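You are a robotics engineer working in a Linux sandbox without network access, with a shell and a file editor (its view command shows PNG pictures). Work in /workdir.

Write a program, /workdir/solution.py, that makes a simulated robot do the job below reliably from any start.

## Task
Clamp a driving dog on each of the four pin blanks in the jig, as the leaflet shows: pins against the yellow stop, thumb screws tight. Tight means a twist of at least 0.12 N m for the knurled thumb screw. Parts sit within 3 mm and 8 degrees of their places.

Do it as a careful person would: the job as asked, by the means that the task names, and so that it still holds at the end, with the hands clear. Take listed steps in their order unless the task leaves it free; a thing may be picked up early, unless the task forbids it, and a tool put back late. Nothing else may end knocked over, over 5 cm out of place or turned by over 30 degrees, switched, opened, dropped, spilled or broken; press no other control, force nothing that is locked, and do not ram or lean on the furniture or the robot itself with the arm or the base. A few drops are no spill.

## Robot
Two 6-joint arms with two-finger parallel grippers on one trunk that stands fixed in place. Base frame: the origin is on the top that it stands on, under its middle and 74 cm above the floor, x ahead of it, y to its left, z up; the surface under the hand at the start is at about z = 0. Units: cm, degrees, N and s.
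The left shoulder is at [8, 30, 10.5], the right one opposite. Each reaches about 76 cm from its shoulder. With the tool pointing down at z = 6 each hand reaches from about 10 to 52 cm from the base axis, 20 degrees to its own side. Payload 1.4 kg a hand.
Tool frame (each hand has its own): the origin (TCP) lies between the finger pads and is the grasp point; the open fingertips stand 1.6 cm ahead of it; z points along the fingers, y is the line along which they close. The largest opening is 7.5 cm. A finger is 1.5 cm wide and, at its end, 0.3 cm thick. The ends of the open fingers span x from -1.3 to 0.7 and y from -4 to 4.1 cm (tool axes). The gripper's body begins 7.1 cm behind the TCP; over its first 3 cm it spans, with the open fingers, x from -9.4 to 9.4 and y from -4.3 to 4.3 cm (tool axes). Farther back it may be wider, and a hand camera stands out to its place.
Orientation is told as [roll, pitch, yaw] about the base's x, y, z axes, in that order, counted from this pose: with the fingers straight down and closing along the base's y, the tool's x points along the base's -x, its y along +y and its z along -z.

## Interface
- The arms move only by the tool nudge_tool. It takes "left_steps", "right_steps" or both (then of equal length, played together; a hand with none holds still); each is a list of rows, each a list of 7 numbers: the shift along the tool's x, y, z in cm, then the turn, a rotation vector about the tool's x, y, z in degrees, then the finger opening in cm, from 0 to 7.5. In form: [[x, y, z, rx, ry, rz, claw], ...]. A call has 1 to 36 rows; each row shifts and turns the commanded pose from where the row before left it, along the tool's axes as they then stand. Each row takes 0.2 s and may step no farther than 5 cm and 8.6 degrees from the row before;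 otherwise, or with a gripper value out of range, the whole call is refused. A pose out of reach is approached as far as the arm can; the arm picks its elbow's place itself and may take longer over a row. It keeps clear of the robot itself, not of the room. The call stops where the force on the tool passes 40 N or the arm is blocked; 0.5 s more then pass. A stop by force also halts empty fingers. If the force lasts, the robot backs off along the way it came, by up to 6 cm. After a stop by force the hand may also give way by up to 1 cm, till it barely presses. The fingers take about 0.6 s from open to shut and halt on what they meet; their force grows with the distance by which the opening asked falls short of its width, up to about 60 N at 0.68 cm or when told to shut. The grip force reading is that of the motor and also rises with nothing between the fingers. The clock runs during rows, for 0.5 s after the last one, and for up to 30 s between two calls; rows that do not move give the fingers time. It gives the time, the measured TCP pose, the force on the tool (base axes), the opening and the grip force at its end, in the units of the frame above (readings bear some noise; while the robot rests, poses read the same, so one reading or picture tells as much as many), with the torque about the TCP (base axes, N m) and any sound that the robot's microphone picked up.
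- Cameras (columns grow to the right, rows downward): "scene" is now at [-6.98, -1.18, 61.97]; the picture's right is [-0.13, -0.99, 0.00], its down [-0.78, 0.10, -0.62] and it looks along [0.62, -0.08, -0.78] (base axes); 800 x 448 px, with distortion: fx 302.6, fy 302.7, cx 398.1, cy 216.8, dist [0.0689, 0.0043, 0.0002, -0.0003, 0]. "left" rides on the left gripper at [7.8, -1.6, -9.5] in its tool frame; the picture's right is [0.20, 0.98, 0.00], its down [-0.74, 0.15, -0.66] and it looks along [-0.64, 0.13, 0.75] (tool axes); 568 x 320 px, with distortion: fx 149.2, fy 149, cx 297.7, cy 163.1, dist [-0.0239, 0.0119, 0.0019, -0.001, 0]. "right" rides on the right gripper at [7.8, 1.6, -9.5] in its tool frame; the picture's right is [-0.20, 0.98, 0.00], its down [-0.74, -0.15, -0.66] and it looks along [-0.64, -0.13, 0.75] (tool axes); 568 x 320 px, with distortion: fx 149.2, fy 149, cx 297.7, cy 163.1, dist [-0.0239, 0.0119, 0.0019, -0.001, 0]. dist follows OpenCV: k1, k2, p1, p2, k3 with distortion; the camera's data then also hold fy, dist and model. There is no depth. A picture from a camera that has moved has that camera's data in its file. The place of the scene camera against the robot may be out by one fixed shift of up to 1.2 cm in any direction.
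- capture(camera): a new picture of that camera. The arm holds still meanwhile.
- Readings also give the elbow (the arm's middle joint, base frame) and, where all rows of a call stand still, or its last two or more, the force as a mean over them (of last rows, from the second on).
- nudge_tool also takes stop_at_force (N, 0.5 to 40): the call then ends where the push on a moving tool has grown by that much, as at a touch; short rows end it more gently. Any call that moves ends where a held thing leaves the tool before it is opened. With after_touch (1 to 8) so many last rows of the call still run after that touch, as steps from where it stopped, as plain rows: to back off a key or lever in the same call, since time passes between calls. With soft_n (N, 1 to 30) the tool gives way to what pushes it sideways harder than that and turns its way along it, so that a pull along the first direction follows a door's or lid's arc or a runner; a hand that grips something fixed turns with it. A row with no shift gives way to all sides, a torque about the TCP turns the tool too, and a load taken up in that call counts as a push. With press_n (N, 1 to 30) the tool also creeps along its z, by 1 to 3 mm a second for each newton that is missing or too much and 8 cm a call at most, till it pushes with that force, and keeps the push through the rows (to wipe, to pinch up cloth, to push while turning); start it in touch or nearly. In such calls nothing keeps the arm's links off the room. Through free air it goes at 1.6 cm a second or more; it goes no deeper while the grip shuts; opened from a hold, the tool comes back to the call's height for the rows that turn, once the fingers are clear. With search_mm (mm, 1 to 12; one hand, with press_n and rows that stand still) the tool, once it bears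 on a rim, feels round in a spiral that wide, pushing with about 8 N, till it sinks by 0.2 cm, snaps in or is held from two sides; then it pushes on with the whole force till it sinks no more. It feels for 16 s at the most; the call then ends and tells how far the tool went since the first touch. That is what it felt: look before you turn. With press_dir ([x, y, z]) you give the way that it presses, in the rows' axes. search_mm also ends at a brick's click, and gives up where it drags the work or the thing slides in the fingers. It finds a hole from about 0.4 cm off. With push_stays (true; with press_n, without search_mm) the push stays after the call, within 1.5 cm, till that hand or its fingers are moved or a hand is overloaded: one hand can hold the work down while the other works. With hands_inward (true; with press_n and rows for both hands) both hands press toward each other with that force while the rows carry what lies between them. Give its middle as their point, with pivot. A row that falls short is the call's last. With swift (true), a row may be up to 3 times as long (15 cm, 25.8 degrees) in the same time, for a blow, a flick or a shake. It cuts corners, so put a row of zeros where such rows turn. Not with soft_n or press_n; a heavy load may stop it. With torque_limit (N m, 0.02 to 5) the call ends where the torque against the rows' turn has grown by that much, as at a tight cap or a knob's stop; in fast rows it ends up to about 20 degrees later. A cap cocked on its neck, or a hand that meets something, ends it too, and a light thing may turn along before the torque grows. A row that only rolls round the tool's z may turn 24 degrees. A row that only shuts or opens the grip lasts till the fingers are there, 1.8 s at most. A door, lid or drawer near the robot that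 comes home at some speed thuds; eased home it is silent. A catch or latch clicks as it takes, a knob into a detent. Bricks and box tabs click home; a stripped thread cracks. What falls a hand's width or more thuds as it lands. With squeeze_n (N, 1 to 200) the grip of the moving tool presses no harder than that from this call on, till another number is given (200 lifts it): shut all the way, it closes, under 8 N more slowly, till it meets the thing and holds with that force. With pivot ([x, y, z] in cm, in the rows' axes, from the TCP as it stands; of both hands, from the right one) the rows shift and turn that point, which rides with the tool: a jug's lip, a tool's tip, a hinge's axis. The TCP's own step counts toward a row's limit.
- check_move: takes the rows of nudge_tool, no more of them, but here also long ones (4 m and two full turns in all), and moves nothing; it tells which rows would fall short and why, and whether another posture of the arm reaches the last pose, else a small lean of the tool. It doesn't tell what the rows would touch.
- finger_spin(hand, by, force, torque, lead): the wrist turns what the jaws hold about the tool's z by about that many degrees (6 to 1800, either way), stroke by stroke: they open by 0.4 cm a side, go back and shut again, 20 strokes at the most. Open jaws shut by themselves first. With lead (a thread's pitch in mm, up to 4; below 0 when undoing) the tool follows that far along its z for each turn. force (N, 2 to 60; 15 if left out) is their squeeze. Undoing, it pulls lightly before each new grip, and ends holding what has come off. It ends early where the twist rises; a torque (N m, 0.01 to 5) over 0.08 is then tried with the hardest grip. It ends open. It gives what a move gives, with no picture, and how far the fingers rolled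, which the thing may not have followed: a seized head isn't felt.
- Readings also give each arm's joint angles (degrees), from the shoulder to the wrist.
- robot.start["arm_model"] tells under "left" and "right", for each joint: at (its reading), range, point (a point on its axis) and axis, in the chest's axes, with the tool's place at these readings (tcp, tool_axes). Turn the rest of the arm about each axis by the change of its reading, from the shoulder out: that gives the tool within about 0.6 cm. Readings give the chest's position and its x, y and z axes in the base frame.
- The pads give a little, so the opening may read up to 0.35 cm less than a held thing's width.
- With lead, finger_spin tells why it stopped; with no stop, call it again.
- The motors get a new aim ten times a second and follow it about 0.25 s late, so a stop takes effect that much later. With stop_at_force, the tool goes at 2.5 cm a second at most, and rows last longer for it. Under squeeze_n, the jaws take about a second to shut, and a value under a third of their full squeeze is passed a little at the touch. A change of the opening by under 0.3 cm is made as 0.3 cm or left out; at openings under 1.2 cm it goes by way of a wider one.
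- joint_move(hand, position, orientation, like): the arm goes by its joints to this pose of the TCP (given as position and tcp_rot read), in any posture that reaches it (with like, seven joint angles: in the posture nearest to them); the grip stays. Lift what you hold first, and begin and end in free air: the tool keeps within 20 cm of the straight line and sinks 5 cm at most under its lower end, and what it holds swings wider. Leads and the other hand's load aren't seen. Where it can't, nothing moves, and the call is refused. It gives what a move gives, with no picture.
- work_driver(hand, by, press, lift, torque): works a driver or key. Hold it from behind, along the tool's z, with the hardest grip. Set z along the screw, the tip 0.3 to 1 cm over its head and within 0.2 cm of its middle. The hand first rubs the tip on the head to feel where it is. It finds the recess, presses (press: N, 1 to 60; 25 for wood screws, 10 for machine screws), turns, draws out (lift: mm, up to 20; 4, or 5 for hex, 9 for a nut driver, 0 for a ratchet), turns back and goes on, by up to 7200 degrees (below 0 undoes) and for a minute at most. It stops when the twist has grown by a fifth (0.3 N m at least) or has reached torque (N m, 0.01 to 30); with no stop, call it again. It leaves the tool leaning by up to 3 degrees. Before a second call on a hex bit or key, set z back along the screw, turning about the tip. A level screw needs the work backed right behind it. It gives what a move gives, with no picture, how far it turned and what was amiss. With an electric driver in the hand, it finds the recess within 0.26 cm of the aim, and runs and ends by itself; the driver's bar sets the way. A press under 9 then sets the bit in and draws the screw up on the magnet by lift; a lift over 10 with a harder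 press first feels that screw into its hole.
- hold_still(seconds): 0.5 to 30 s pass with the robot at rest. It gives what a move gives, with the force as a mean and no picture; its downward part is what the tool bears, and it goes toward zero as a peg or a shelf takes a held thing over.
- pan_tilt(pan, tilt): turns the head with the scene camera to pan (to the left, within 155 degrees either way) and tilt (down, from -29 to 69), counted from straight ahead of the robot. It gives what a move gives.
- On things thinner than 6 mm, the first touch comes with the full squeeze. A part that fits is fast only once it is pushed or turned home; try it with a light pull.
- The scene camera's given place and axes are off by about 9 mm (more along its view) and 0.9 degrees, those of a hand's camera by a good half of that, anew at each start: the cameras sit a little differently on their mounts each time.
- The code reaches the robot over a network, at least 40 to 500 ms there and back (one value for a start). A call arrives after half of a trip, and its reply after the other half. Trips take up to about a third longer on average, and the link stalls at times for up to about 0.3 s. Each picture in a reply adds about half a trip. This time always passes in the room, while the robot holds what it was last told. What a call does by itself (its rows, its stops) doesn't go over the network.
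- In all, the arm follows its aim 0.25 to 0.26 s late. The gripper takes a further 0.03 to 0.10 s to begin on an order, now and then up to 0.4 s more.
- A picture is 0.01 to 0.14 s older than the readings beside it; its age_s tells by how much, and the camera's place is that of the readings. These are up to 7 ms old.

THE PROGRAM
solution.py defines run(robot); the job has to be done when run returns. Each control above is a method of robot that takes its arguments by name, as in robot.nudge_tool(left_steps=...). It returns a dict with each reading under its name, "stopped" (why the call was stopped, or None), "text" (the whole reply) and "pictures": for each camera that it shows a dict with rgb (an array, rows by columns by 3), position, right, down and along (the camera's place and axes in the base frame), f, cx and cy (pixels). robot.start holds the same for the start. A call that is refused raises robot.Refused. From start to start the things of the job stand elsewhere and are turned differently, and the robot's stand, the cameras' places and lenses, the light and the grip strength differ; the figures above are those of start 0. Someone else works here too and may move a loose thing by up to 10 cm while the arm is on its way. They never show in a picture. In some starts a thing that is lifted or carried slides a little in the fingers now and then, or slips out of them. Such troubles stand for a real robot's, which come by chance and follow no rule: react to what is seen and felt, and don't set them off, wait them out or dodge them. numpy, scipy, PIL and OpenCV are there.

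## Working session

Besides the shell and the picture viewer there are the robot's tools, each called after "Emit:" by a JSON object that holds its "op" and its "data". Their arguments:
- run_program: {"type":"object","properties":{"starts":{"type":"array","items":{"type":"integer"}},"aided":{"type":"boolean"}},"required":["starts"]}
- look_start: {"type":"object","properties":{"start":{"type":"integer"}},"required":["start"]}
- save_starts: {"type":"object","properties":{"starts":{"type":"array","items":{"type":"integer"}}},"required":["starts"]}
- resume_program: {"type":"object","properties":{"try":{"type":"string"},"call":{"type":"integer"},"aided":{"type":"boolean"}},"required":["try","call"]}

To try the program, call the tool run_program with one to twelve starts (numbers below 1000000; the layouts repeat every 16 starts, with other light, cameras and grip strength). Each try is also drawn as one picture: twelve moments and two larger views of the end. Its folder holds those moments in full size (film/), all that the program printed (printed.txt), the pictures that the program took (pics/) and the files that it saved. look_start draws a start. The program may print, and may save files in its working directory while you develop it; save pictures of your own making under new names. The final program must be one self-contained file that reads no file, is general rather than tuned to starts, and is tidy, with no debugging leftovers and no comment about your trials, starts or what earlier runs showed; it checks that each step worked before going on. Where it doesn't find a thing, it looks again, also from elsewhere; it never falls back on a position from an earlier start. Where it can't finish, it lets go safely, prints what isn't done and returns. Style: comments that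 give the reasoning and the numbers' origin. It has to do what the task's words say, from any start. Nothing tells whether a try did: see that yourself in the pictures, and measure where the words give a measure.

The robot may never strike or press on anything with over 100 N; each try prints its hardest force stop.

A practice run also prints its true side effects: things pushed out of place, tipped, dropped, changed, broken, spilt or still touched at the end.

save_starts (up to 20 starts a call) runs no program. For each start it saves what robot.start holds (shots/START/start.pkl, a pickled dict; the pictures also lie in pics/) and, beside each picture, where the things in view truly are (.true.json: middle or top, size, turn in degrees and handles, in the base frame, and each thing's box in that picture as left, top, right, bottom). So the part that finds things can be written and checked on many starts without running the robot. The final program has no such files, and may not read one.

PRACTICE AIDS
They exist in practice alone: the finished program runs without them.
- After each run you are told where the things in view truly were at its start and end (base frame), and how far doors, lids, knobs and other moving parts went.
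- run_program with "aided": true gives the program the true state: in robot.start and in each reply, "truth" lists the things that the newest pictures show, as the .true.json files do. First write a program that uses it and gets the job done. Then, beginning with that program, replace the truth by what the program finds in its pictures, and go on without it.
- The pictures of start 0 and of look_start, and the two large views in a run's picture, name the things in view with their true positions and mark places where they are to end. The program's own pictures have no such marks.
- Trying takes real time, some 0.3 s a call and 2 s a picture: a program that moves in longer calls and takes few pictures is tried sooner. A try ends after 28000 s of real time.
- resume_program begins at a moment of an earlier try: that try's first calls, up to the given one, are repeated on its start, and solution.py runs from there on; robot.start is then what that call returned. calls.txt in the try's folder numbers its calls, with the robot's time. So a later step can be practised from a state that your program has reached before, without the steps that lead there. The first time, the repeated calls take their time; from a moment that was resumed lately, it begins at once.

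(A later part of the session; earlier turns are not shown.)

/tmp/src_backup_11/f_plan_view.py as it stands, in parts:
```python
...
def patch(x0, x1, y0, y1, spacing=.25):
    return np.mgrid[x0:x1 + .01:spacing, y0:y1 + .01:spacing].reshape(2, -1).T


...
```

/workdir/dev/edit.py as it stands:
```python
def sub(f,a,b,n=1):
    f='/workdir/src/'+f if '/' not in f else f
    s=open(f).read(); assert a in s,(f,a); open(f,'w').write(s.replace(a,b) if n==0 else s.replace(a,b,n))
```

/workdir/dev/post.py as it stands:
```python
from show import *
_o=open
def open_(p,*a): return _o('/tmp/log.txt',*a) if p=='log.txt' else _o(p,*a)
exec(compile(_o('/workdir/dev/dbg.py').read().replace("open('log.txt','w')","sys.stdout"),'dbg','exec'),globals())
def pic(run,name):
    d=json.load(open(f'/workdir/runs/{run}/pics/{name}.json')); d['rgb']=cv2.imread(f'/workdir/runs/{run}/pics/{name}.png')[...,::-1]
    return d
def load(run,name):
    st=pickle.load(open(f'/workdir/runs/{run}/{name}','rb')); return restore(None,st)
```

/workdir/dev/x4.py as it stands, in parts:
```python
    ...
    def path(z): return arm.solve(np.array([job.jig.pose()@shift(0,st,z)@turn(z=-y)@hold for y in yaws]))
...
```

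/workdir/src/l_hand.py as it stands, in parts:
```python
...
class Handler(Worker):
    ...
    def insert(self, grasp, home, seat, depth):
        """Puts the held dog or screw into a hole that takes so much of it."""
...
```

```bash
cd /workdir && grep -n "def seek_held" -A 60 src/l_hand.py
```

```text
74:    def seek_held(view, arm, merit):
75-        """Seeks the held part all over the pads. If it has slid or turned far, the move must be planned anew."""
76-        part, place = arm.held, arm.held.local()
77-        shifts, spread = np.insert(patch(-1.5, 1.5, -.5, .5, .12), 1, 0, 1), (.2, .02, .2, .3, 6, .3)
78-
79-        def best(tilts):
80-            poses = [frame(place[:3, 3] + (0, 0, z)) @ turn(y=tilt) @ frame(axes=place[:3, :3])
81-                     for z in (0, .8, 1.6, 2.4) for tilt in tilts]
82-            fit = view.trawl(part, arm, poses, shifts, spread, 10)[0]
83-            return fit, arm.eye.local() @ fit.pose
84-
85-        # Among so many poses, a wrong one can gain up to 9 edges on the right one by chance.
86-        fit, pose = best(range(-56, 57, 8))
87-        if fit.merit() > merit + 10 and (norm(gap(place, pose).reshape(2, 3)) > (.6, 15)).any():
88-            unturned = best([0])  # its weight alone slides a part without turning it much
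89-            if unturned[0].merit() + 10 > fit.merit():
90-                fit, pose = unturned
91-            part.put(arm, pose, steps_in(pose, spread))
92-            view.accept(part, fit)
93-            raise Trouble(f'the {part.kind} has slid in the fingers')
94-
95-    def reach(self, grasp):
96-        """Brings the open fingers round the part, looking at it ever closer."""
97-        arm, part = grasp.arm, grasp.part
98-
99-        def pose(back):
100-            return part.pose() @ grasp.hold @ shift(z=-back)
101-
102-        arm.open(grasp.opening)
103-        if not norm((arm.solve(arm.behind(pose(0))) - arm.angles()) * LEVERS) < 10:
104-            self.go(arm, self.stand_off(arm, arm.behind(pose(0))))
105-            self.see_part(self.look(arm), part)
106-        self.go(arm, arm.solve(arm.behind(pose(0))))
107-        seen = self.see_part(self.look(arm), part)
108-        arm.straight(arm.behind(pose(0), 2.5))
109-        # A part that has left its store is known by itself, and the fingers will tell whether it is there.
110-        if not (self.see_part(self.look(arm), part) or seen) and part.parent in self.stores.values():
111-            raise Missing(part)
112-        arm.straight(pose(0), .15)
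113-        arm.trim(np.array([0, 0, 1.]), pose(-1)[:3, 3], .08, level=True)
114-        if norm((arm.pose() - pose(0))[:3] @ (0, 0, 1, 1)) > .3:
115-            raise Trouble(f'the fingers do not get round the {part.kind}')
116-
117-    @staticmethod
118-    def squeeze(grasp, force):
119-        width = grasp.arm.grip(force)
120-        if not -.4 < width - grasp.width < .15:
121-            grasp.arm.open(grasp.opening)
122-            raise Missing(grasp.part, f'is not where the fingers shut, to {width} cm')
123-
124-    def clasp(self, grasp, force):
125-        arm, part = grasp.arm, grasp.part
126-        self.squeeze(grasp, force)
127-        part.pass_to(arm, (.03, .03, .03, .5, .5, .5), snapped(part.kind, grasp.width))
128-        arm.held = part
129-
130-    def take(self, grasp):
131-        arm, home = grasp.arm, grasp.part.parent
132-        self.reach(grasp)
133-        self.clasp(grasp, SQUEEZE[grasp.part.kind])
134-        arm.lift(LIFTS[grasp.part.kind])
```

```bash
cd /workdir && cat /tmp/t8.py; echo -----; cat /tmp/t7.py; echo ----; cat dev/x16.py; cat dev/env.sh
```

```text
import sys; sys.path.insert(0,'/workdir/dev')
exec(open('/workdir/dev/post.py').read())
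log=lambda *a:None
def seek(view,arm,merit):
    part, place = arm.held, arm.held.local()
    shifts, spread = np.insert(patch(-1.5, 1.5, -.5, .5, .12), 1, 0, 1), (.2, .02, .2, .3, 6, .3)
    out=[]
    for tilts in (range(-56,57,8),[0]):
        poses = [frame(place[:3, 3] + (0, 0, z)) @ turn(y=tilt) @ frame(axes=place[:3, :3]) for z in (0, .8, 1.6, 2.4) for tilt in tilts]
        fit = view.trawl(part, arm, poses, shifts, spread, 10)[0]; pose=arm.eye.local() @ fit.pose
        out+=[round(fit.merit()-merit,1),round(norm((pose - place)[:3, 3]),2),round(norm(gap(place,pose)[3:]))]
    print(cur,part.kind,round(merit,1),*out,flush=True)
Handler.seek_held=staticmethod(seek)
files=[f'/workdir/runs/039_start374/held/023.pkl'] if sys.argv[1]=='x' else sorted(glob.glob('/workdir/runs/03[68]_*/held/*.pkl')+glob.glob('/workdir/runs/04[23]_*/held/*.pkl'))[int(sys.argv[1])::4]
starts={}
for f in files:
    run=os.path.dirname(os.path.dirname(f)); cur=f.split('/')[3]+' '+f[-7:-4]
    if run not in starts: starts={run:pickle.load(open(run+'/dog0.pkl','rb'))['start']}
    st,side,home,p,after=pickle.load(open(f,'rb')); st['start']=starts[run]
    job=restore(None,st); arm=job.arms[side=='right']; part=arm.held; home=([job.belief]+job.things)[home]
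    class R:
        last={}
        def capture(camera): return {'pictures':{camera:p}}
    job.robot=R
    try: job.see_held(arm,home)
    except Trouble as t: pass
-----
import sys; sys.path.insert(0,'/workdir/dev')
exec(open('/workdir/dev/post.py').read())
log=lambda *a:None
for r,n in (('036_start323',40),('039_start374',23),('039_start377',33),('043_start386',17)):
    run='/workdir/runs/'+r; start=pickle.load(open(run+'/dog0.pkl','rb'))['start']
    st,side,home,p,after=pickle.load(open(f'{run}/held/{n:03d}.pkl','rb')); st['start']=start
    job=restore(None,st); arm=job.arms[side=='right']; part=arm.held; home=([job.belief]+job.things)[home]
    class R:
        last={}
        def capture(camera): return {'pictures':{camera:p}}
    job.robot=R
    tilt=lambda m: np.degrees(np.arctan2(m[0,2],-m[2,2])).round()
    was=part.local()
    try: job.see_held(arm,home); print('no slide')
    except Trouble as t: print(t)
    print(r,was[:3,3],tilt(was),'->',part.local()[:3,3],tilt(part.local()))
----
# resume just before the look that shows the slid dog
def run(robot):
    st,side,home,p,after=pickle.load(open('/workdir/runs/043_start386/held/017.pkl','rb'))
    st['start']=pickle.load(open('/workdir/runs/043_start386/dog0.pkl','rb'))['start']
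    job=restore(robot,st); arm=job.arms[side=='right']; trouble=None
    try: job.see_held(arm,job.stores['dog'])
    except Trouble as e: print('Trouble',e); trouble=e; job.failures=1
    for _ in range(8):
        try:
            if trouble: job.recover(trouble)
            job.fit_next('dog'); break
        except Trouble as e:
            print('Trouble',e); trouble=e; job.failures+=1
    print(job.done)
run=guarded(run)
export OPENBLAS_NUM_THREADS=1 MALLOC_TRIM_THRESHOLD_=1000000000 MALLOC_MMAP_THRESHOLD_=1000000000
export PYTHONPATH=$PYTHONPATH:/workdir/dev
```

```bash
cd /workdir && . dev/env.sh && python - <<'E'
import sys; sys.path.insert(0,'/workdir/dev')
from edit import sub
sub('l_hand.py',"""        shifts, spread = np.insert(patch(-1.5, 1.5, -.5, .5, .12), 1, 0, 1), (.2, .02, .2, .3, 6, .3)
""","""        shifts = np.insert(patch(-1.5, 1.5, -.5, .5, .12), 1, 0, 1)
        spread = (.2, .04, .2, 2, 6, 2)  # held by its very end, a part may lean 2 degrees out of the pads' plane
""")
E
sed -i 's/(.2, .02, .2, .3, 6, .3)/(.2, .04, .2, 2, 6, 2)/' /tmp/t8.py
python dev/build.py dev/dbg.py dev/x8.py
(python /tmp/t8.py 0 > /tmp/t8_0.txt 2>&1 &) ; python /tmp/t7.py; python /tmp/t8.py 2 > /tmp/t8_2.txt 2>&1; sleep 5; cat /tmp/t8_0.txt /tmp/t8_2.txt | awk '{if ($5>6) print}'; cat /tmp/t8_0.txt /tmp/t8_2.txt | wc -l
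```

```text
the dog has slid in the fingers
036_start323 [-0.12  0.    1.21] -15.0 -> [ 0.27 -0.    2.75] -15.0
the dog has slid in the fingers
039_start374 [-0.57 -0.    0.78] -6.0 -> [-0.22  0.01  0.87] -44.0
no slide
039_start377 [-0.81 -0.02  1.3 ] -60.0 -> [-0.81 -0.02  1.3 ] -60.0
the dog has slid in the fingers
043_start386 [-0.16  0.    1.16] -23.0 -> [ 0.89 -0.01  2.34] -27.0
036_start321 060 dog 11.6 8.6 0.06 5 8.6 0.06 5
036_start321 080 dog 8.7 7.3 0.35 1 7.3 0.35 1
036_start321 085 dog 10.8 6.4 0.12 11 3.8 0.3 1
036_start321 091 dog 7.9 6.4 0.11 1 6.4 0.11 1
036_start333 013 dog 11.4 6.8 0.19 5 1.6 0.05 4
038_start353 010 dog 8.6 7.1 0.32 7 7.1 0.32 7
043_start384 047 dog 15.9 7.9 0.12 9 4.4 0.09 5
043_start384 052 dog 12.6 11.7 0.04 3 11.7 0.04 3
043_start384 063 dog 13.8 7.9 0.29 5 7.9 0.29 5
043_start384 069 dog 14.0 8.8 0.08 21 9.4 0.03 2
043_start386 036 dog 14.2 10.0 0.14 27 3.4 1.23 11
043_start386 047 dog 14.9 6.9 0.3 28 2.4 0.5 1
043_start386 053 dog 14.2 6.9 0.27 25 -2.3 1.01 0
043_start386 059 dog 9.7 12.7 0.36 25 5.0 1.29 10
036_start321 058 dog 8.5 8.5 0.06 5 4.8 0.07 5
036_start321 088 dog 10.2 6.1 0.19 2 6.1 0.19 2
036_start321 147 dog 9.9 6.3 0.21 6 4.7 0.26 6
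036_start333 033 dog 8.2 6.3 0.23 3 6.3 0.23 3
042_start12 013 dog 9.9 6.8 0.22 8 1.2 0.28 1
043_start380 012 dog 11.5 6.8 0.08 5 6.8 0.08 5
043_start383 008 dog 21.0 9.5 0.24 1 9.5 0.24 1
043_start384 045 dog 8.8 12.0 0.39 7 12.0 0.39 7
043_start384 055 dog 13.6 9.8 0.05 6 8.3 0.06 6
043_start384 061 dog 12.2 10.9 0.3 7 10.9 0.3 7
043_start384 066 dog 13.9 9.8 0.13 6 9.8 0.13 6
043_start386 022 dog 15.1 10.9 0.24 27 -2.0 1.26 11
043_start386 045 dog 13.7 9.8 0.24 27 4.2 0.05 3
043_start386 062 dog 11.0 8.5 0.33 25 -0.2 1.01 0
043_start386 068 dog 10.7 10.1 0.36 25 2.5 0.7 2
043_start386 073 dog 16.3 7.3 0.13 22 5.4 0.34 3
134
```

```bash
cd /workdir && cat src/l_hand.py
```

```text
# ------------------------------------------------------------------------ taking and putting

SQUEEZE = {'dog': 35, 'pin': 50, 'screw': 35}  # all steel; a pin held off its middle needs the most
NUDGED = np.array([.15, .15, .15, 3, 3, 3])
EMPTY = .25  # shut fingers read less than this only with nothing between them
TIPS = {'dog': TAIL, 'screw': SHANK}  # how far below its origin the end is that goes into a hole
LIFTS = {'dog': 4.5, 'pin': 2.5, 'screw': 2.8}  # enough to get a part out of any hole or notch
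# The spots about a hole at which a tip is tried, along the camera's line of sight and across it.
FEELERS = {'screw': [(0, 0), (.07, 0), (.15, 0), (-.08, 0), (0, 0), (.23, 0), (.05, .1), (.05, -.1),
                     (-.17, 0), (.32, 0), (-.27, 0), (.04, 0)]}
# A dog's tail is 5 cm long and mostly hidden by its ring, so it may be farther off.
FEELERS['dog'] = FEELERS['screw'] + [(.41, 0), (-.36, 0), (.28, 0), (.5, 0)]


class Grasp:
    """An arm's hold on a part: one of its grips, taken on one of its twins."""

    def __init__(self, arm, part, grip, twin):
        self.arm, self.part, self.twin = arm, part, twin
        self.hold, self.width, self.opening = twin @ grip[0], grip[1], grip[2]


class Handler(Worker):
    """Takes parts from where they are and puts them into holes and notches."""

    def see_home(self, view, home):
        """Fits what a part rests on, or is to rest on. Of those only the stores can be moved."""
        arm, group = view.eye.parent, self.group(home)
        if home is self.belief:  # bare wood has no outline, but what stands on it has
            for thing in (self.jig, *self.stores.values(), self.leaflet):
                if thing.known():
                    self.spot(view, thing, group=self.group(thing))
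        elif home.kind in STORES.values():
            if not (self.spot(view, home, ON_TABLE / 3, ON_TABLE * 2, group=group)
                    or self.spot(view, home, .4, 1.2, group=group, doubted=arm)):
                raise Missing(home)
        elif not self.spot(view, self.jig, .4, 1.2, doubted=arm) and view.fit([self.jig]).count > 150:
            raise Missing(self.jig)
        elif home is not self.jig:
            self.spot(view, home)

    def see_part(self, view, part, *spreads):
        if part.kind not in STORES:
            self.see_home(view, part)
            return True
        self.see_home(view, part.parent)
        return self.spot(view, part, *spreads)

    def see_held(self, arm, home, refine=True):
        """Fits what the held part is being brought to, and then the part, which may have slid.

        The camera always sees the part from the same side and errs the same way, so more and
        more pictures would only pile that error up. Without refine, only a slide is taken in.
        """
        part, place = arm.held, arm.held.local()
        if arm.width < EMPTY:
            raise Trouble(f'the {part.kind} has slipped out')
        view = self.look(arm)
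        self.see_home(view, home)
        view.explain(but=part)
        # A part can only slide and turn along the pads, and it is its weight that makes it slide.
        closing, down = np.array([0., 1, 0]), unit(-arm.pose()[2, :3] * (1, 0, 1))
        steps = steps_in(place, 1) @ np.transpose([
            [*down, 0, 0, 0], [*np.cross(closing, down), 0, 0, 0],
            [*np.radians(np.cross(closing, place[:3, 3])), *closing]])
        kept = self.belief.x.copy(), self.belief.cov.copy()
        near = self.spot(view, part, steps * (.5, .04, 2), steps * (.6, .3, 8), found=SEEN) or Fit()
        if not refine and (norm(gap(place, part.local()).reshape(2, 3)) < (.15, 3)).all():
            self.belief.x, self.belief.cov = kept
        if near.quality < .62:
            self.seek_held(view, arm, near.merit())

    @staticmethod
    def seek_held(view, arm, merit):
        """Seeks the held part all over the pads. If it has slid or turned far, the move must be planned anew."""
        part, place = arm.held, arm.held.local()
        shifts = np.insert(patch(-1.5, 1.5, -.5, .5, .12), 1, 0, 1)
        spread = (.2, .04, .2, 2, 6, 2)  # held by its very end, a part may lean 2 degrees out of the pads' plane

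        def best(tilts):
            poses = [frame(place[:3, 3] + (0, 0, z)) @ turn(y=tilt) @ frame(axes=place[:3, :3])
                     for z in (0, .8, 1.6, 2.4) for tilt in tilts]
            fit = view.trawl(part, arm, poses, shifts, spread, 10)[0]
            return fit, arm.eye.local() @ fit.pose

        # Among so many poses, a wrong one can gain up to 9 edges on the right one by chance.
        fit, pose = best(range(-56, 57, 8))
        if fit.merit() > merit + 10 and (norm(gap(place, pose).reshape(2, 3)) > (.6, 15)).any():
            unturned = best([0])  # its weight alone slides a part without turning it much
            if unturned[0].merit() + 10 > fit.merit():
                fit, pose = unturned
            part.put(arm, pose, steps_in(pose, spread))
            view.accept(part, fit)
            raise Trouble(f'the {part.kind} has slid in the fingers')

    def reach(self, grasp):
        """Brings the open fingers round the part, looking at it ever closer."""
        arm, part = grasp.arm, grasp.part

        def pose(back):
            return part.pose() @ grasp.hold @ shift(z=-back)

        arm.open(grasp.opening)
        if not norm((arm.solve(arm.behind(pose(0))) - arm.angles()) * LEVERS) < 10:
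            self.go(arm, self.stand_off(arm, arm.behind(pose(0))))
            self.see_part(self.look(arm), part)
        self.go(arm, arm.solve(arm.behind(pose(0))))
        seen = self.see_part(self.look(arm), part)
        arm.straight(arm.behind(pose(0), 2.5))
        # A part that has left its store is known by itself, and the fingers will tell whether it is there.
        if not (self.see_part(self.look(arm), part) or seen) and part.parent in self.stores.values():
            raise Missing(part)
        arm.straight(pose(0), .15)
        arm.trim(np.array([0, 0, 1.]), pose(-1)[:3, 3], .08, level=True)
        if norm((arm.pose() - pose(0))[:3] @ (0, 0, 1, 1)) > .3:
            raise Trouble(f'the fingers do not get round the {part.kind}')

    @staticmethod
    def squeeze(grasp, force):
        width = grasp.arm.grip(force)
        if not -.4 < width - grasp.width < .15:
            grasp.arm.open(grasp.opening)
            raise Missing(grasp.part, f'is not where the fingers shut, to {width} cm')

    def clasp(self, grasp, force):
        arm, part = grasp.arm, grasp.part
        self.squeeze(grasp, force)
        part.pass_to(arm, (.03, .03, .03, .5, .5, .5), snapped(part.kind, grasp.width))
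        arm.held = part

    def take(self, grasp):
        arm, home = grasp.arm, grasp.part.parent
        self.reach(grasp)
        self.clasp(grasp, SQUEEZE[grasp.part.kind])
        arm.lift(LIFTS[grasp.part.kind])
        if home is not self.belief:
            home.loosen(ON_TABLE * (.1, .1, 0, 0, 0, .1))  # it may have been dragged a little
        self.see_held(arm, home)

    def way_in(self, kind, place):
        """The poses, counted from a place, by which a part comes down to it."""
        if kind != 'pin':
            return np.array([inv(place) @ shift(z=LIFTS[kind] + .3) @ place])
        if min(norm((apply(place, (-PIN_HALF, 0, 0)) - arm.chain.base)[:2]) for arm in self.arms) > 9:
            return np.array([shift(z=3), shift(z=1.1)])
        # A shoulder overhangs the place of the pin's rear end, so that end goes in first, under it.
        return np.array([shift(-PIN_HALF, 0, .7) @ turn(y=-tilt) @ shift(PIN_HALF + ahead)
                         for tilt, ahead in ((12, 3), (12, 0), (4, 0))])

    def bring(self, grasp, home, seat, way):
        """Carries the held part through poses near a seat on home, looking again at each.

        Returns the handiest twin of the seat.
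        """
        arm, part = grasp.arm, grasp.part
        turns, place = [(t @ inv(grasp.twin), cost) for t, cost in twins(part.kind)], home.pose() @ seat
        room = Room(self, arm, grasp.opening, alone=True)
        cost = grasp_costs(room, place, turns, inv(part.local())[None], place @ way, -.2)
        if not np.isfinite(cost.min()):
            raise Trouble(f'there is no room to put the {part.kind} down')
        twin = turns[cost.argmin()][0]

        def tool(offset):
            return home.pose() @ seat @ offset @ twin @ inv(part.local())

        self.go(arm, self.stand_off(arm, tool(way[0])))
        self.see_held(arm, home)
        self.go(arm, arm.solve(tool(way[0])))
        self.see_held(arm, home)
        for offset in way[1:]:
            arm.straight(tool(offset), .2)
            self.see_held(arm, home)
        return seat @ twin

    def probe(self, arm, home, mouth, aside):
        """Aims the held part's tip at the mouth of a hole, sinks it, and returns how deep it got."""
        part, tip = arm.held, np.array([0, 0, -TIPS[arm.held.kind]])
        # The hover is the posture of first touch with the shoulder alone turned back.
        q = arm.solve(home.pose() @ mouth @ frame(-tip) @ inv(part.local()))
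        point = apply(part.local(), tip)
        q[1] += .65 / (arm.place_of(point, q + (0, 1, 0, 0, 0, 0)) - arm.place_of(point, q))[2]
        arm.glide([q], .25)
        for _ in range(4):
            self.see_held(arm, home, refine=False)
            before, point, target = arm.q, apply(part.local(), tip), (home.pose() @ mouth)[:3, 3]
            arm.trim(point, target + aside, .035)
            if abs(arm.q - before).max() < .05:
                break
        arm.move(np.linspace(arm.angles(), arm.posture_for(point, target - .9 * UP, [1]), 6)[1:], hold=2, free=False)
        # An arm that bears on the rim bends by up to 5 mm, which its readings miss; a picture doesn't.
        with self.belief.trial(part):
            arm.loosen(.4)
            self.see_home(self.look(arm), home)
            return -apply(inv(home.pose() @ mouth) @ part.pose(), tip)[2]

    def caught(self, arm, dog):
        """Tries a screw with a light pull. If it has taken its thread, the dog rises with it."""
        way = np.linspace(arm.angles(), arm.posture_for((0, 0, 0), arm.pose()[:3, 3] + .9 * UP, [1]), 5)
        arm.move(way[1:], hold=2, free=False)
        with self.belief.trial(dog):
            view = self.look(arm)
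            self.see_home(view, self.jig)
            self.spot(view, dog, (.05, .05, .5, 2, 2, 2))
            risen = dog.local()[2, 3] > AXIS_HEIGHT + .2
        if risen:
            arm.move(way[-2::-1], hold=2, free=False)
        return risen

    def insert(self, grasp, home, seat, depth):
        """Puts the held dog or screw into a hole that takes so much of it."""
        arm, part = grasp.arm, grasp.part
        seat = self.bring(grasp, home, seat, self.way_in(part.kind, home.pose() @ seat))
        mouth = seat @ shift(z=depth - TIPS[part.kind])
        # The camera is least sure along its own line of sight, so later tries feel along that.
        along = unit(arm.eye.pose()[:3, 2] * (1, 1, 0))
        across, needed = np.cross(UP, along), .55
        for x, y in FEELERS[part.kind]:
            sunk = self.probe(arm, home, mouth, x * along + y * across)
            if sunk > needed or home.kind == 'dog' and self.caught(arm, home):
                break
            needed = min(needed, sunk + .5)  # a miss shows what the rim reads; a hit is 8 mm deeper
        else:
            raise Trouble(f'the {part.kind} does not find its hole')
        if depth > 1:
            arm.straight(shift(z=.1) @ home.pose() @ seat @ inv(part.local()), .15, free=False)
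        arm.relax()

    def lay(self, grasp, home, seat):
        """Lowers the held part onto a seat: V blocks, notches or the table."""
        arm, part = grasp.arm, grasp.part
        seat = self.bring(grasp, home, seat, self.way_in(part.kind, home.pose() @ seat))
        arm.straight(shift(z=-.05) @ home.pose() @ seat @ inv(part.local()), .1, free=False)
        arm.relax()

    def let_go(self, grasp, home, seat, spread):
        """Leaves the part to settle on its seat, draws back, and tells whether it is seen there."""
        arm, part = grasp.arm, grasp.part
        arm.open(grasp.opening)
        part.put(home, seat, spread)
        arm.straight(arm.behind(arm.pose()))
        return self.see_part(self.look(arm), part)
```

```bash
cd /workdir && cat src/m_job.py
```

```text
# ----------------------------------------------------------------------------------- the job

# Where each part is let go at a station: the dog seated; the pin in the V blocks, 4 mm short of
# its dog; the screw on the start of the thread, which lies 7.7 mm down in the boss.
THREAD_DEPTH = .77
ON_THREAD = shift(z=BOSS_TOP + SHANK - THREAD_DEPTH)
TARGETS = {'dog': shift(0, 0, AXIS_HEIGHT), 'pin': shift(-1.1 - PIN_HALF, 0, AXIS_HEIGHT),
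           'screw': shift(0, 0, AXIS_HEIGHT) @ ON_THREAD}
SCREWED_HOME = AXIS_HEIGHT + PIN_RADIUS + SHANK  # the head's height with the tip on the pin
PITCH, SWING_STEP = .1, 8  # cm a turn; degrees a row
SETTLED = (.04, .04, .02, 1.5, 1, 1.5)  # a dog's play in its hole and between its cheeks


class Job(Handler):
    def __init__(self, robot):
        super().__init__(robot)
        self.fitted = {kind: {} for kind in STORES}  # the part at each station
        self.done = {kind: set() for kind in STORES}  # the stations at which it passed its check
        self.errand, self.drawn, self.failures = None, False, 0

    def whim(self, shape):
        """Random costs that grow with each failure, so that a retry goes another way."""
        return self.failures * self.dice.uniform(0, 2, shape)

    def costs(self, arm, options, turns, place, path, skip=(), spare=0.):
        """The cost of each grip with a part at a place, and the turn that goes with it."""
        cost = np.zeros((len(options), len(turns)))
        for opening in {option[2] for option in options}:
            chosen = [k for k, option in enumerate(options) if option[2] == opening]
            holds = np.array([options[k][0] for k in chosen])
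            room = Room(self, arm, opening, skip, alone=True)
            cost[chosen] = grasp_costs(room, place, turns, holds, path, spare)
        return cost.min(1), cost.argmin(1)

    def takes(self, part, options):
        """For each arm, the cost of lifting a part with each grip, and the twin that goes with it."""
        lifted = shift(z=LIFTS[part.kind]) @ part.pose()
        # A part that has fallen into a tight spot is worth a brush of the fingers against its neighbours.
        spare = -.1 * np.clip(self.failures - 1, 0, 3) * (part.parent is self.belief)
        return [self.costs(arm, options, twins(part.kind), part.pose(), [lifted], [part], spare) for arm in self.arms]

    def open_places(self, kind):
        return [self.jig.pose() @ shift(y=y) @ TARGETS[kind] for y in STATIONS if y not in self.fitted[kind]]

    def gives(self, kind, options, places):
        """For each place and each arm, the cost of putting a part in with each grip."""
        return np.array([[self.costs(arm, options, twins(kind), place, place @ self.way_in(kind, place))
                          for arm in self.arms] for place in places])

    def plan(self, parts):
        """Pairs parts with the open stations; returns a grasp and a station for the first pair."""
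        kind = parts[0].kind
        stations = [y for y in STATIONS if y not in self.fitted[kind]]
        options = grips(kind, parts[0].parent is self.belief)
        takes = np.array([self.takes(part, options) for part in parts])
        gives = self.gives(kind, options, self.open_places(kind))
        total = takes[:, None, :, 0] + gives[None, :, :, 0] + [option[3] for option in options]
        total += self.whim(total.shape)
        least = np.minimum(total.min((2, 3)), 99)
        # Hard stations come first, while there is room, and hard parts last, when there is room.
        i, j = min(zip(*linear_sum_assignment(least)),
                   key=lambda p: least[p] + takes[p[0], :, 0].min() - 2 * min(gives[p[1], :, 0].min(), 20))
        if least[i, j] == 99:
            return None
        side, k = np.unravel_index(total[i, j].argmin(), total.shape[2:])
        return Grasp(self.arms[side], parts[i], options[k], twins(kind)[int(takes[i, side, 1, k])][0]), stations[j]

    def place(self, grasp, station):
        """Puts the held part in at a station."""
        part, kind = grasp.part, grasp.part.kind
        seat = shift(y=station) @ TARGETS[kind]
        if kind == 'dog':
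            self.insert(grasp, self.jig, seat, RAIL_TOP + TAIL - AXIS_HEIGHT)
            spread = SETTLED
        elif kind == 'pin':
            self.lay(grasp, self.jig, seat)
            seat, spread = self.lying(part, station)
        else:
            self.insert(grasp, self.fitted['dog'][station], ON_THREAD, THREAD_DEPTH)
            spread = (.07, .07, .08, 1.5, 1.5, 0)
        self.fitted[kind][station] = part
        # A black screw over the dark jig may not show; the grip that turns it will feel it.
        if not self.let_go(grasp, self.jig, seat, spread) and kind != 'screw':
            raise Missing(part)

    def lying(self, pin, station):
        """The pin as it will lie in the V blocks once it is let go."""
        along = min((inv(self.jig.pose()) @ pin.pose())[0, 3], STOP_FACE - PIN_HALF)
        return shift(along, station, AXIS_HEIGHT), (.2, .01, .01, 0, .05, .05)

    def sliding_grasp(self, arms, pin):
        """The best hold for pushing a pin on, and the stroke for which the V blocks leave it room."""
        leans = np.arange(-50, 51, 10)
        # The holds are shallow, since a finger is narrowest at its end.
        holds, extra = np.array([DOWNWARD @ turn(y=lean) @ shift(.1, 0, -1.2) for lean in leans]), (leans / 35) ** 2
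        turns = [(shift(x - pin.local()[0, 3]) @ twin, cost)
                 for x in np.arange(-9, -6.5, .25) for twin, cost in twins('pin')]
        for stroke, spare in ((2.4, .3), (1.6, .3), (1.2, .15)):
            for arm in arms:
                room = Room(self, arm, 2.3, [pin], alone=True)
                cost = extra[:, None] + sum(grasp_costs(room, pin.pose() @ shift(x), turns, holds, spare=spare)
                                            for x in (0, stroke))
                k, j = np.unravel_index((cost + self.whim(cost.shape)).argmin(), cost.shape)
                if np.isfinite(cost[k, j]):
                    return Grasp(arm, pin, (holds[k], 2 * PIN_RADIUS, 2.3), turns[j][0]), stroke
        raise Trouble('there is no room to slide the pin')

    def nearest_first(self, part):
        return sorted(self.arms, key=lambda arm: norm((arm.pose() - part.pose())[:3, 3]))

    def push_home(self, station):
        """Slides a pin through its dog, in strokes, till it is seen against the stop.

        The last stroke aims up to 2 cm too far, which the soft wrist turns into a push of 4 N.
        The fingers open with that push still on, so that they cannot draw the pin back.
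        """
        pin, short = self.fitted['pin'][station], np.inf
        for _ in range(6):
            # Its ends are seen to 1.5 mm or so, but a stroke that began within 6 mm leaves no doubt.
            began, short = short, self.short_of_stop(pin)
            if short < (.15 if began > .6 else .4):
                pin.nominal = shift(short) @ pin.nominal
                return
            grasp, stroke = self.sliding_grasp(self.nearest_first(pin), pin)
            arm = grasp.arm
            self.reach(grasp)
            # Pressed into the Vs it would jam, so the hold is light and the stroke rises a little.
            start = pin.pose() @ grasp.hold
            end = frame(self.jig.pose()[:3, :3] @ (stroke, 0, .12)) @ start
            self.clasp(grasp, 9)
            arm.move(arm.solve(line(start, end, 9)), hold=2, free=False)
            self.let_go(grasp, self.jig, *self.lying(pin, station))
        raise Trouble('the pin does not reach the stop')

    @staticmethod
    def short_of_stop(pin):
        return STOP_FACE - PIN_HALF - pin.local()[0, 3]

    def turning_grasp(self, arms, screw):
        """The hold that lets a hand swing farthest round a screw, and the turns along that swing."""
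        turns = [(turn(z=-yaw), 0) for yaw in range(0, 720, SWING_STEP)]  # clockwise from above, twice round
        leans = np.arange(-45, 46, 5)
        holds = np.array([DOWNWARD @ turn(y=lean) @ shift(.1, 0, -1.1) for lean in leans])
        low = screw.pose() @ shift(z=SCREWED_HOME - screw.local()[2, 3])
        best = 0, None
        for arm in arms:
            room = Room(self, arm, 3.6, [screw], alone=True)
            fine = np.isfinite(grasp_costs(room, low, turns, holds, [shift(z=1) @ low], .3, 2))
            postures = arm.solve(low @ np.array([t for t, _ in turns]) @ holds[:, None])
            # Near a stretched elbow, or past a joint's limit, a small turn needs a large move.
            fine[:, 1:] &= abs(np.diff(postures, axis=1)).max(2) < 11
            for hold, lean, row in zip(holds, leans, fine):
                run = 0
                for k, clear in enumerate(row):
                    run = (run + 1) * clear
                    worth = min(run, 25) / (1 + ((lean + 5) / 30) ** 2) + self.whim(())
                    if run > 3 and worth > best[0]:
                        best = worth, (arm, hold, np.array([t for t, _ in turns[k + 1 - run:k + 1]]))
            if best[0] > 8:
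                break
        if not best[1]:
            raise Trouble('there is no room to turn the screw')
        arm, hold, swing = best[1]
        spare = max(len(swing) - 25, 0) // 2
        swing = swing[spare:spare + 25]
        return Grasp(arm, screw, (hold, 2 * HEAD_RADIUS, 3.6), swing[0]), swing @ hold

    def stroke(self, grasp, swing):
        """Turns a screw through one swing and comes back. Returns the twist felt, or inf at a stop."""
        arm = grasp.arm
        sinking = np.array([shift(z=-PITCH * k * SWING_STEP / 360) for k in range(len(swing))])
        path = arm.solve(grasp.part.pose() @ sinking @ swing)
        self.squeeze(grasp, 30)
        try:
            arm.glide(path[1:], 1.15, free=False, torque_limit=.22)
            twist = arm.twist
        except Stopped as stop:
            if 'torque' not in str(stop) and 'held thing' not in str(stop):
                raise
            twist = np.inf
        arm.open(grasp.opening)
        arm.glide(path[norm(path - arm.angles()).argmin()::-1], 1.15)
        return twist

    def tighten(self, station):
        """Turns a screw, stroke by stroke, till it is down on the pin and twice turns hard.

        The pads pass on 0.013 N m for each newton of squeeze, so 30 N gives up to 0.4 N m. The
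        running thread takes under 0.05 N m; a stroke ends at 0.22, nearly twice what is asked for.
        """
        screw, pin = self.fitted['screw'][station], self.fitted['pin'][station]
        grasp, swing = self.turning_grasp(self.nearest_first(screw), screw)
        arm = grasp.arm
        self.reach(grasp)
        pin.loosen((.1, 0, 0, 0, 0, 0))
        self.see_part(self.look(arm), pin, (.5, 0, 0, 0, 0, 0))
        if self.short_of_stop(pin) > .25:
            self.done['pin'].discard(station)
            raise Trouble('a pin has come away from the stop')
        twists, firm = [], 0
        for _ in range(int(12 * 360 / SWING_STEP / len(swing))):  # it takes six turns
            twists.append(self.stroke(grasp, swing))
            sunk = min(PITCH * len(swing) * SWING_STEP / 360, max(screw.local()[2, 3] - SCREWED_HOME, 0))
            screw.nominal = shift(z=-sunk * (twists[-1] < np.inf)) @ screw.nominal
            screw.loosen((0, 0, .07, 0, 0, 0))
            self.see_part(self.look(arm), screw)
            idle = min(*twists, abs(arm.twist) + .1)
            firm = firm + 1 if twists[-1] > idle + .18 else 0
            if firm == 2:
                break
        arm.straight(arm.behind(arm.pose()))
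        self.see_part(self.look(arm), screw)
        if firm < 2 or screw.local()[2, 3] > SCREWED_HOME + .2:
            raise Trouble('the screw is not tight on its pin')

    def dragging_grasp(self, rest):
        """A hold on the pin rest, and a drag that brings it toward the nearer arm and turns its pins that way.

        The drags stay well within the 5 cm and 30 degrees that count as out of place.
        """
        arm = min(self.arms, key=lambda arm: norm(arm.chain.base - rest.pose()[:3, 3]))
        x, y = unit(apply(inv(rest.pose()), arm.chain.base)[:2])
        leans = np.arange(-55, 56, 2.5)
        holds = np.array([DOWNWARD @ turn(y=lean) @ shift(.1, 0, -.9) for lean in leans])
        # It is held by the top of a rail, high enough to clear the floor between the rails.
        turns = [(shift(along, side * 4.215, 2) @ turn(z=yaw), 0)
                 for along in (-7.5, -6.3, -4.2, -2.1, 0, 2.1, 4.2, 6.3, 7.5) for side in (-1, 1) for yaw in (0, 180)]
        room = Room(self, arm, 3, [rest], alone=True)
        for (length, most), spare in product(((3, 20), (3.4, 10), (3.8, 0)), (.8, .3)):
            drag = shift(length * x, length * y) @ turn(z=np.clip(np.degrees(np.arctan(-x / y)), -most, most))
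            cost = (leans[:, None] / 35) ** 2 + sum(
                grasp_costs(room, place, turns, holds, spare=spare) for place in (rest.pose(), rest.pose() @ drag))
            k, j = np.unravel_index(cost.argmin(), cost.shape)
            if np.isfinite(cost[k, j]):
                return Grasp(arm, rest, (holds[k], 1.57, 3), turns[j][0]), drag
        raise Trouble('the pin rest is out of reach')

    def draw_closer(self, rest):
        grasp, drag = self.dragging_grasp(rest)
        arm = grasp.arm
        self.reach(grasp)
        goal, self.drawn = rest.pose() @ drag, True
        self.squeeze(grasp, 35)
        arm.straight(goal @ grasp.hold, .15, free=False)
        arm.relax()
        self.let_go(grasp, self.belief, rest.local() @ drag, ON_TABLE / 2)

    def errand_for(self, kind):
        parts = [part for part in self.parts[kind] if part.parent is self.stores[kind]]
        errand = parts and self.plan(parts)
        if errand is None and kind == 'pin' and not self.drawn:
            self.draw_closer(self.stores[kind])
            errand = self.plan(parts)
        return errand

    def fetch(self, kind):
        errand = self.errand_for(kind)
        if not errand:
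            raise Trouble(f'no arm can bring a {kind} to an open station')
        self.errand = errand
        self.take(errand[0])

    def fit_next(self, kind):
        """Does what is left to do for one part: fetching it, placing it, driving it home."""
        if self.fitted[kind].keys() == self.done[kind]:
            if not any(arm.held for arm in self.arms):
                self.fetch(kind)
            self.place(*self.errand)
        station = min(self.fitted[kind].keys() - self.done[kind])
        if kind == 'pin':
            self.push_home(station)
        if kind == 'screw':
            self.tighten(station)
        self.done[kind].add(station)
```

```bash
cd /workdir && grep -n "probe" dev/dbg.py | head; grep -h -i "sunk\|probe" runs/036_start32[0-3]/log.txt | head -20
```

```text
45:_wrap(Handler,'probe',lambda s,r,*a,**k:log(f'   ENTER depth {r:.2f}'))
```

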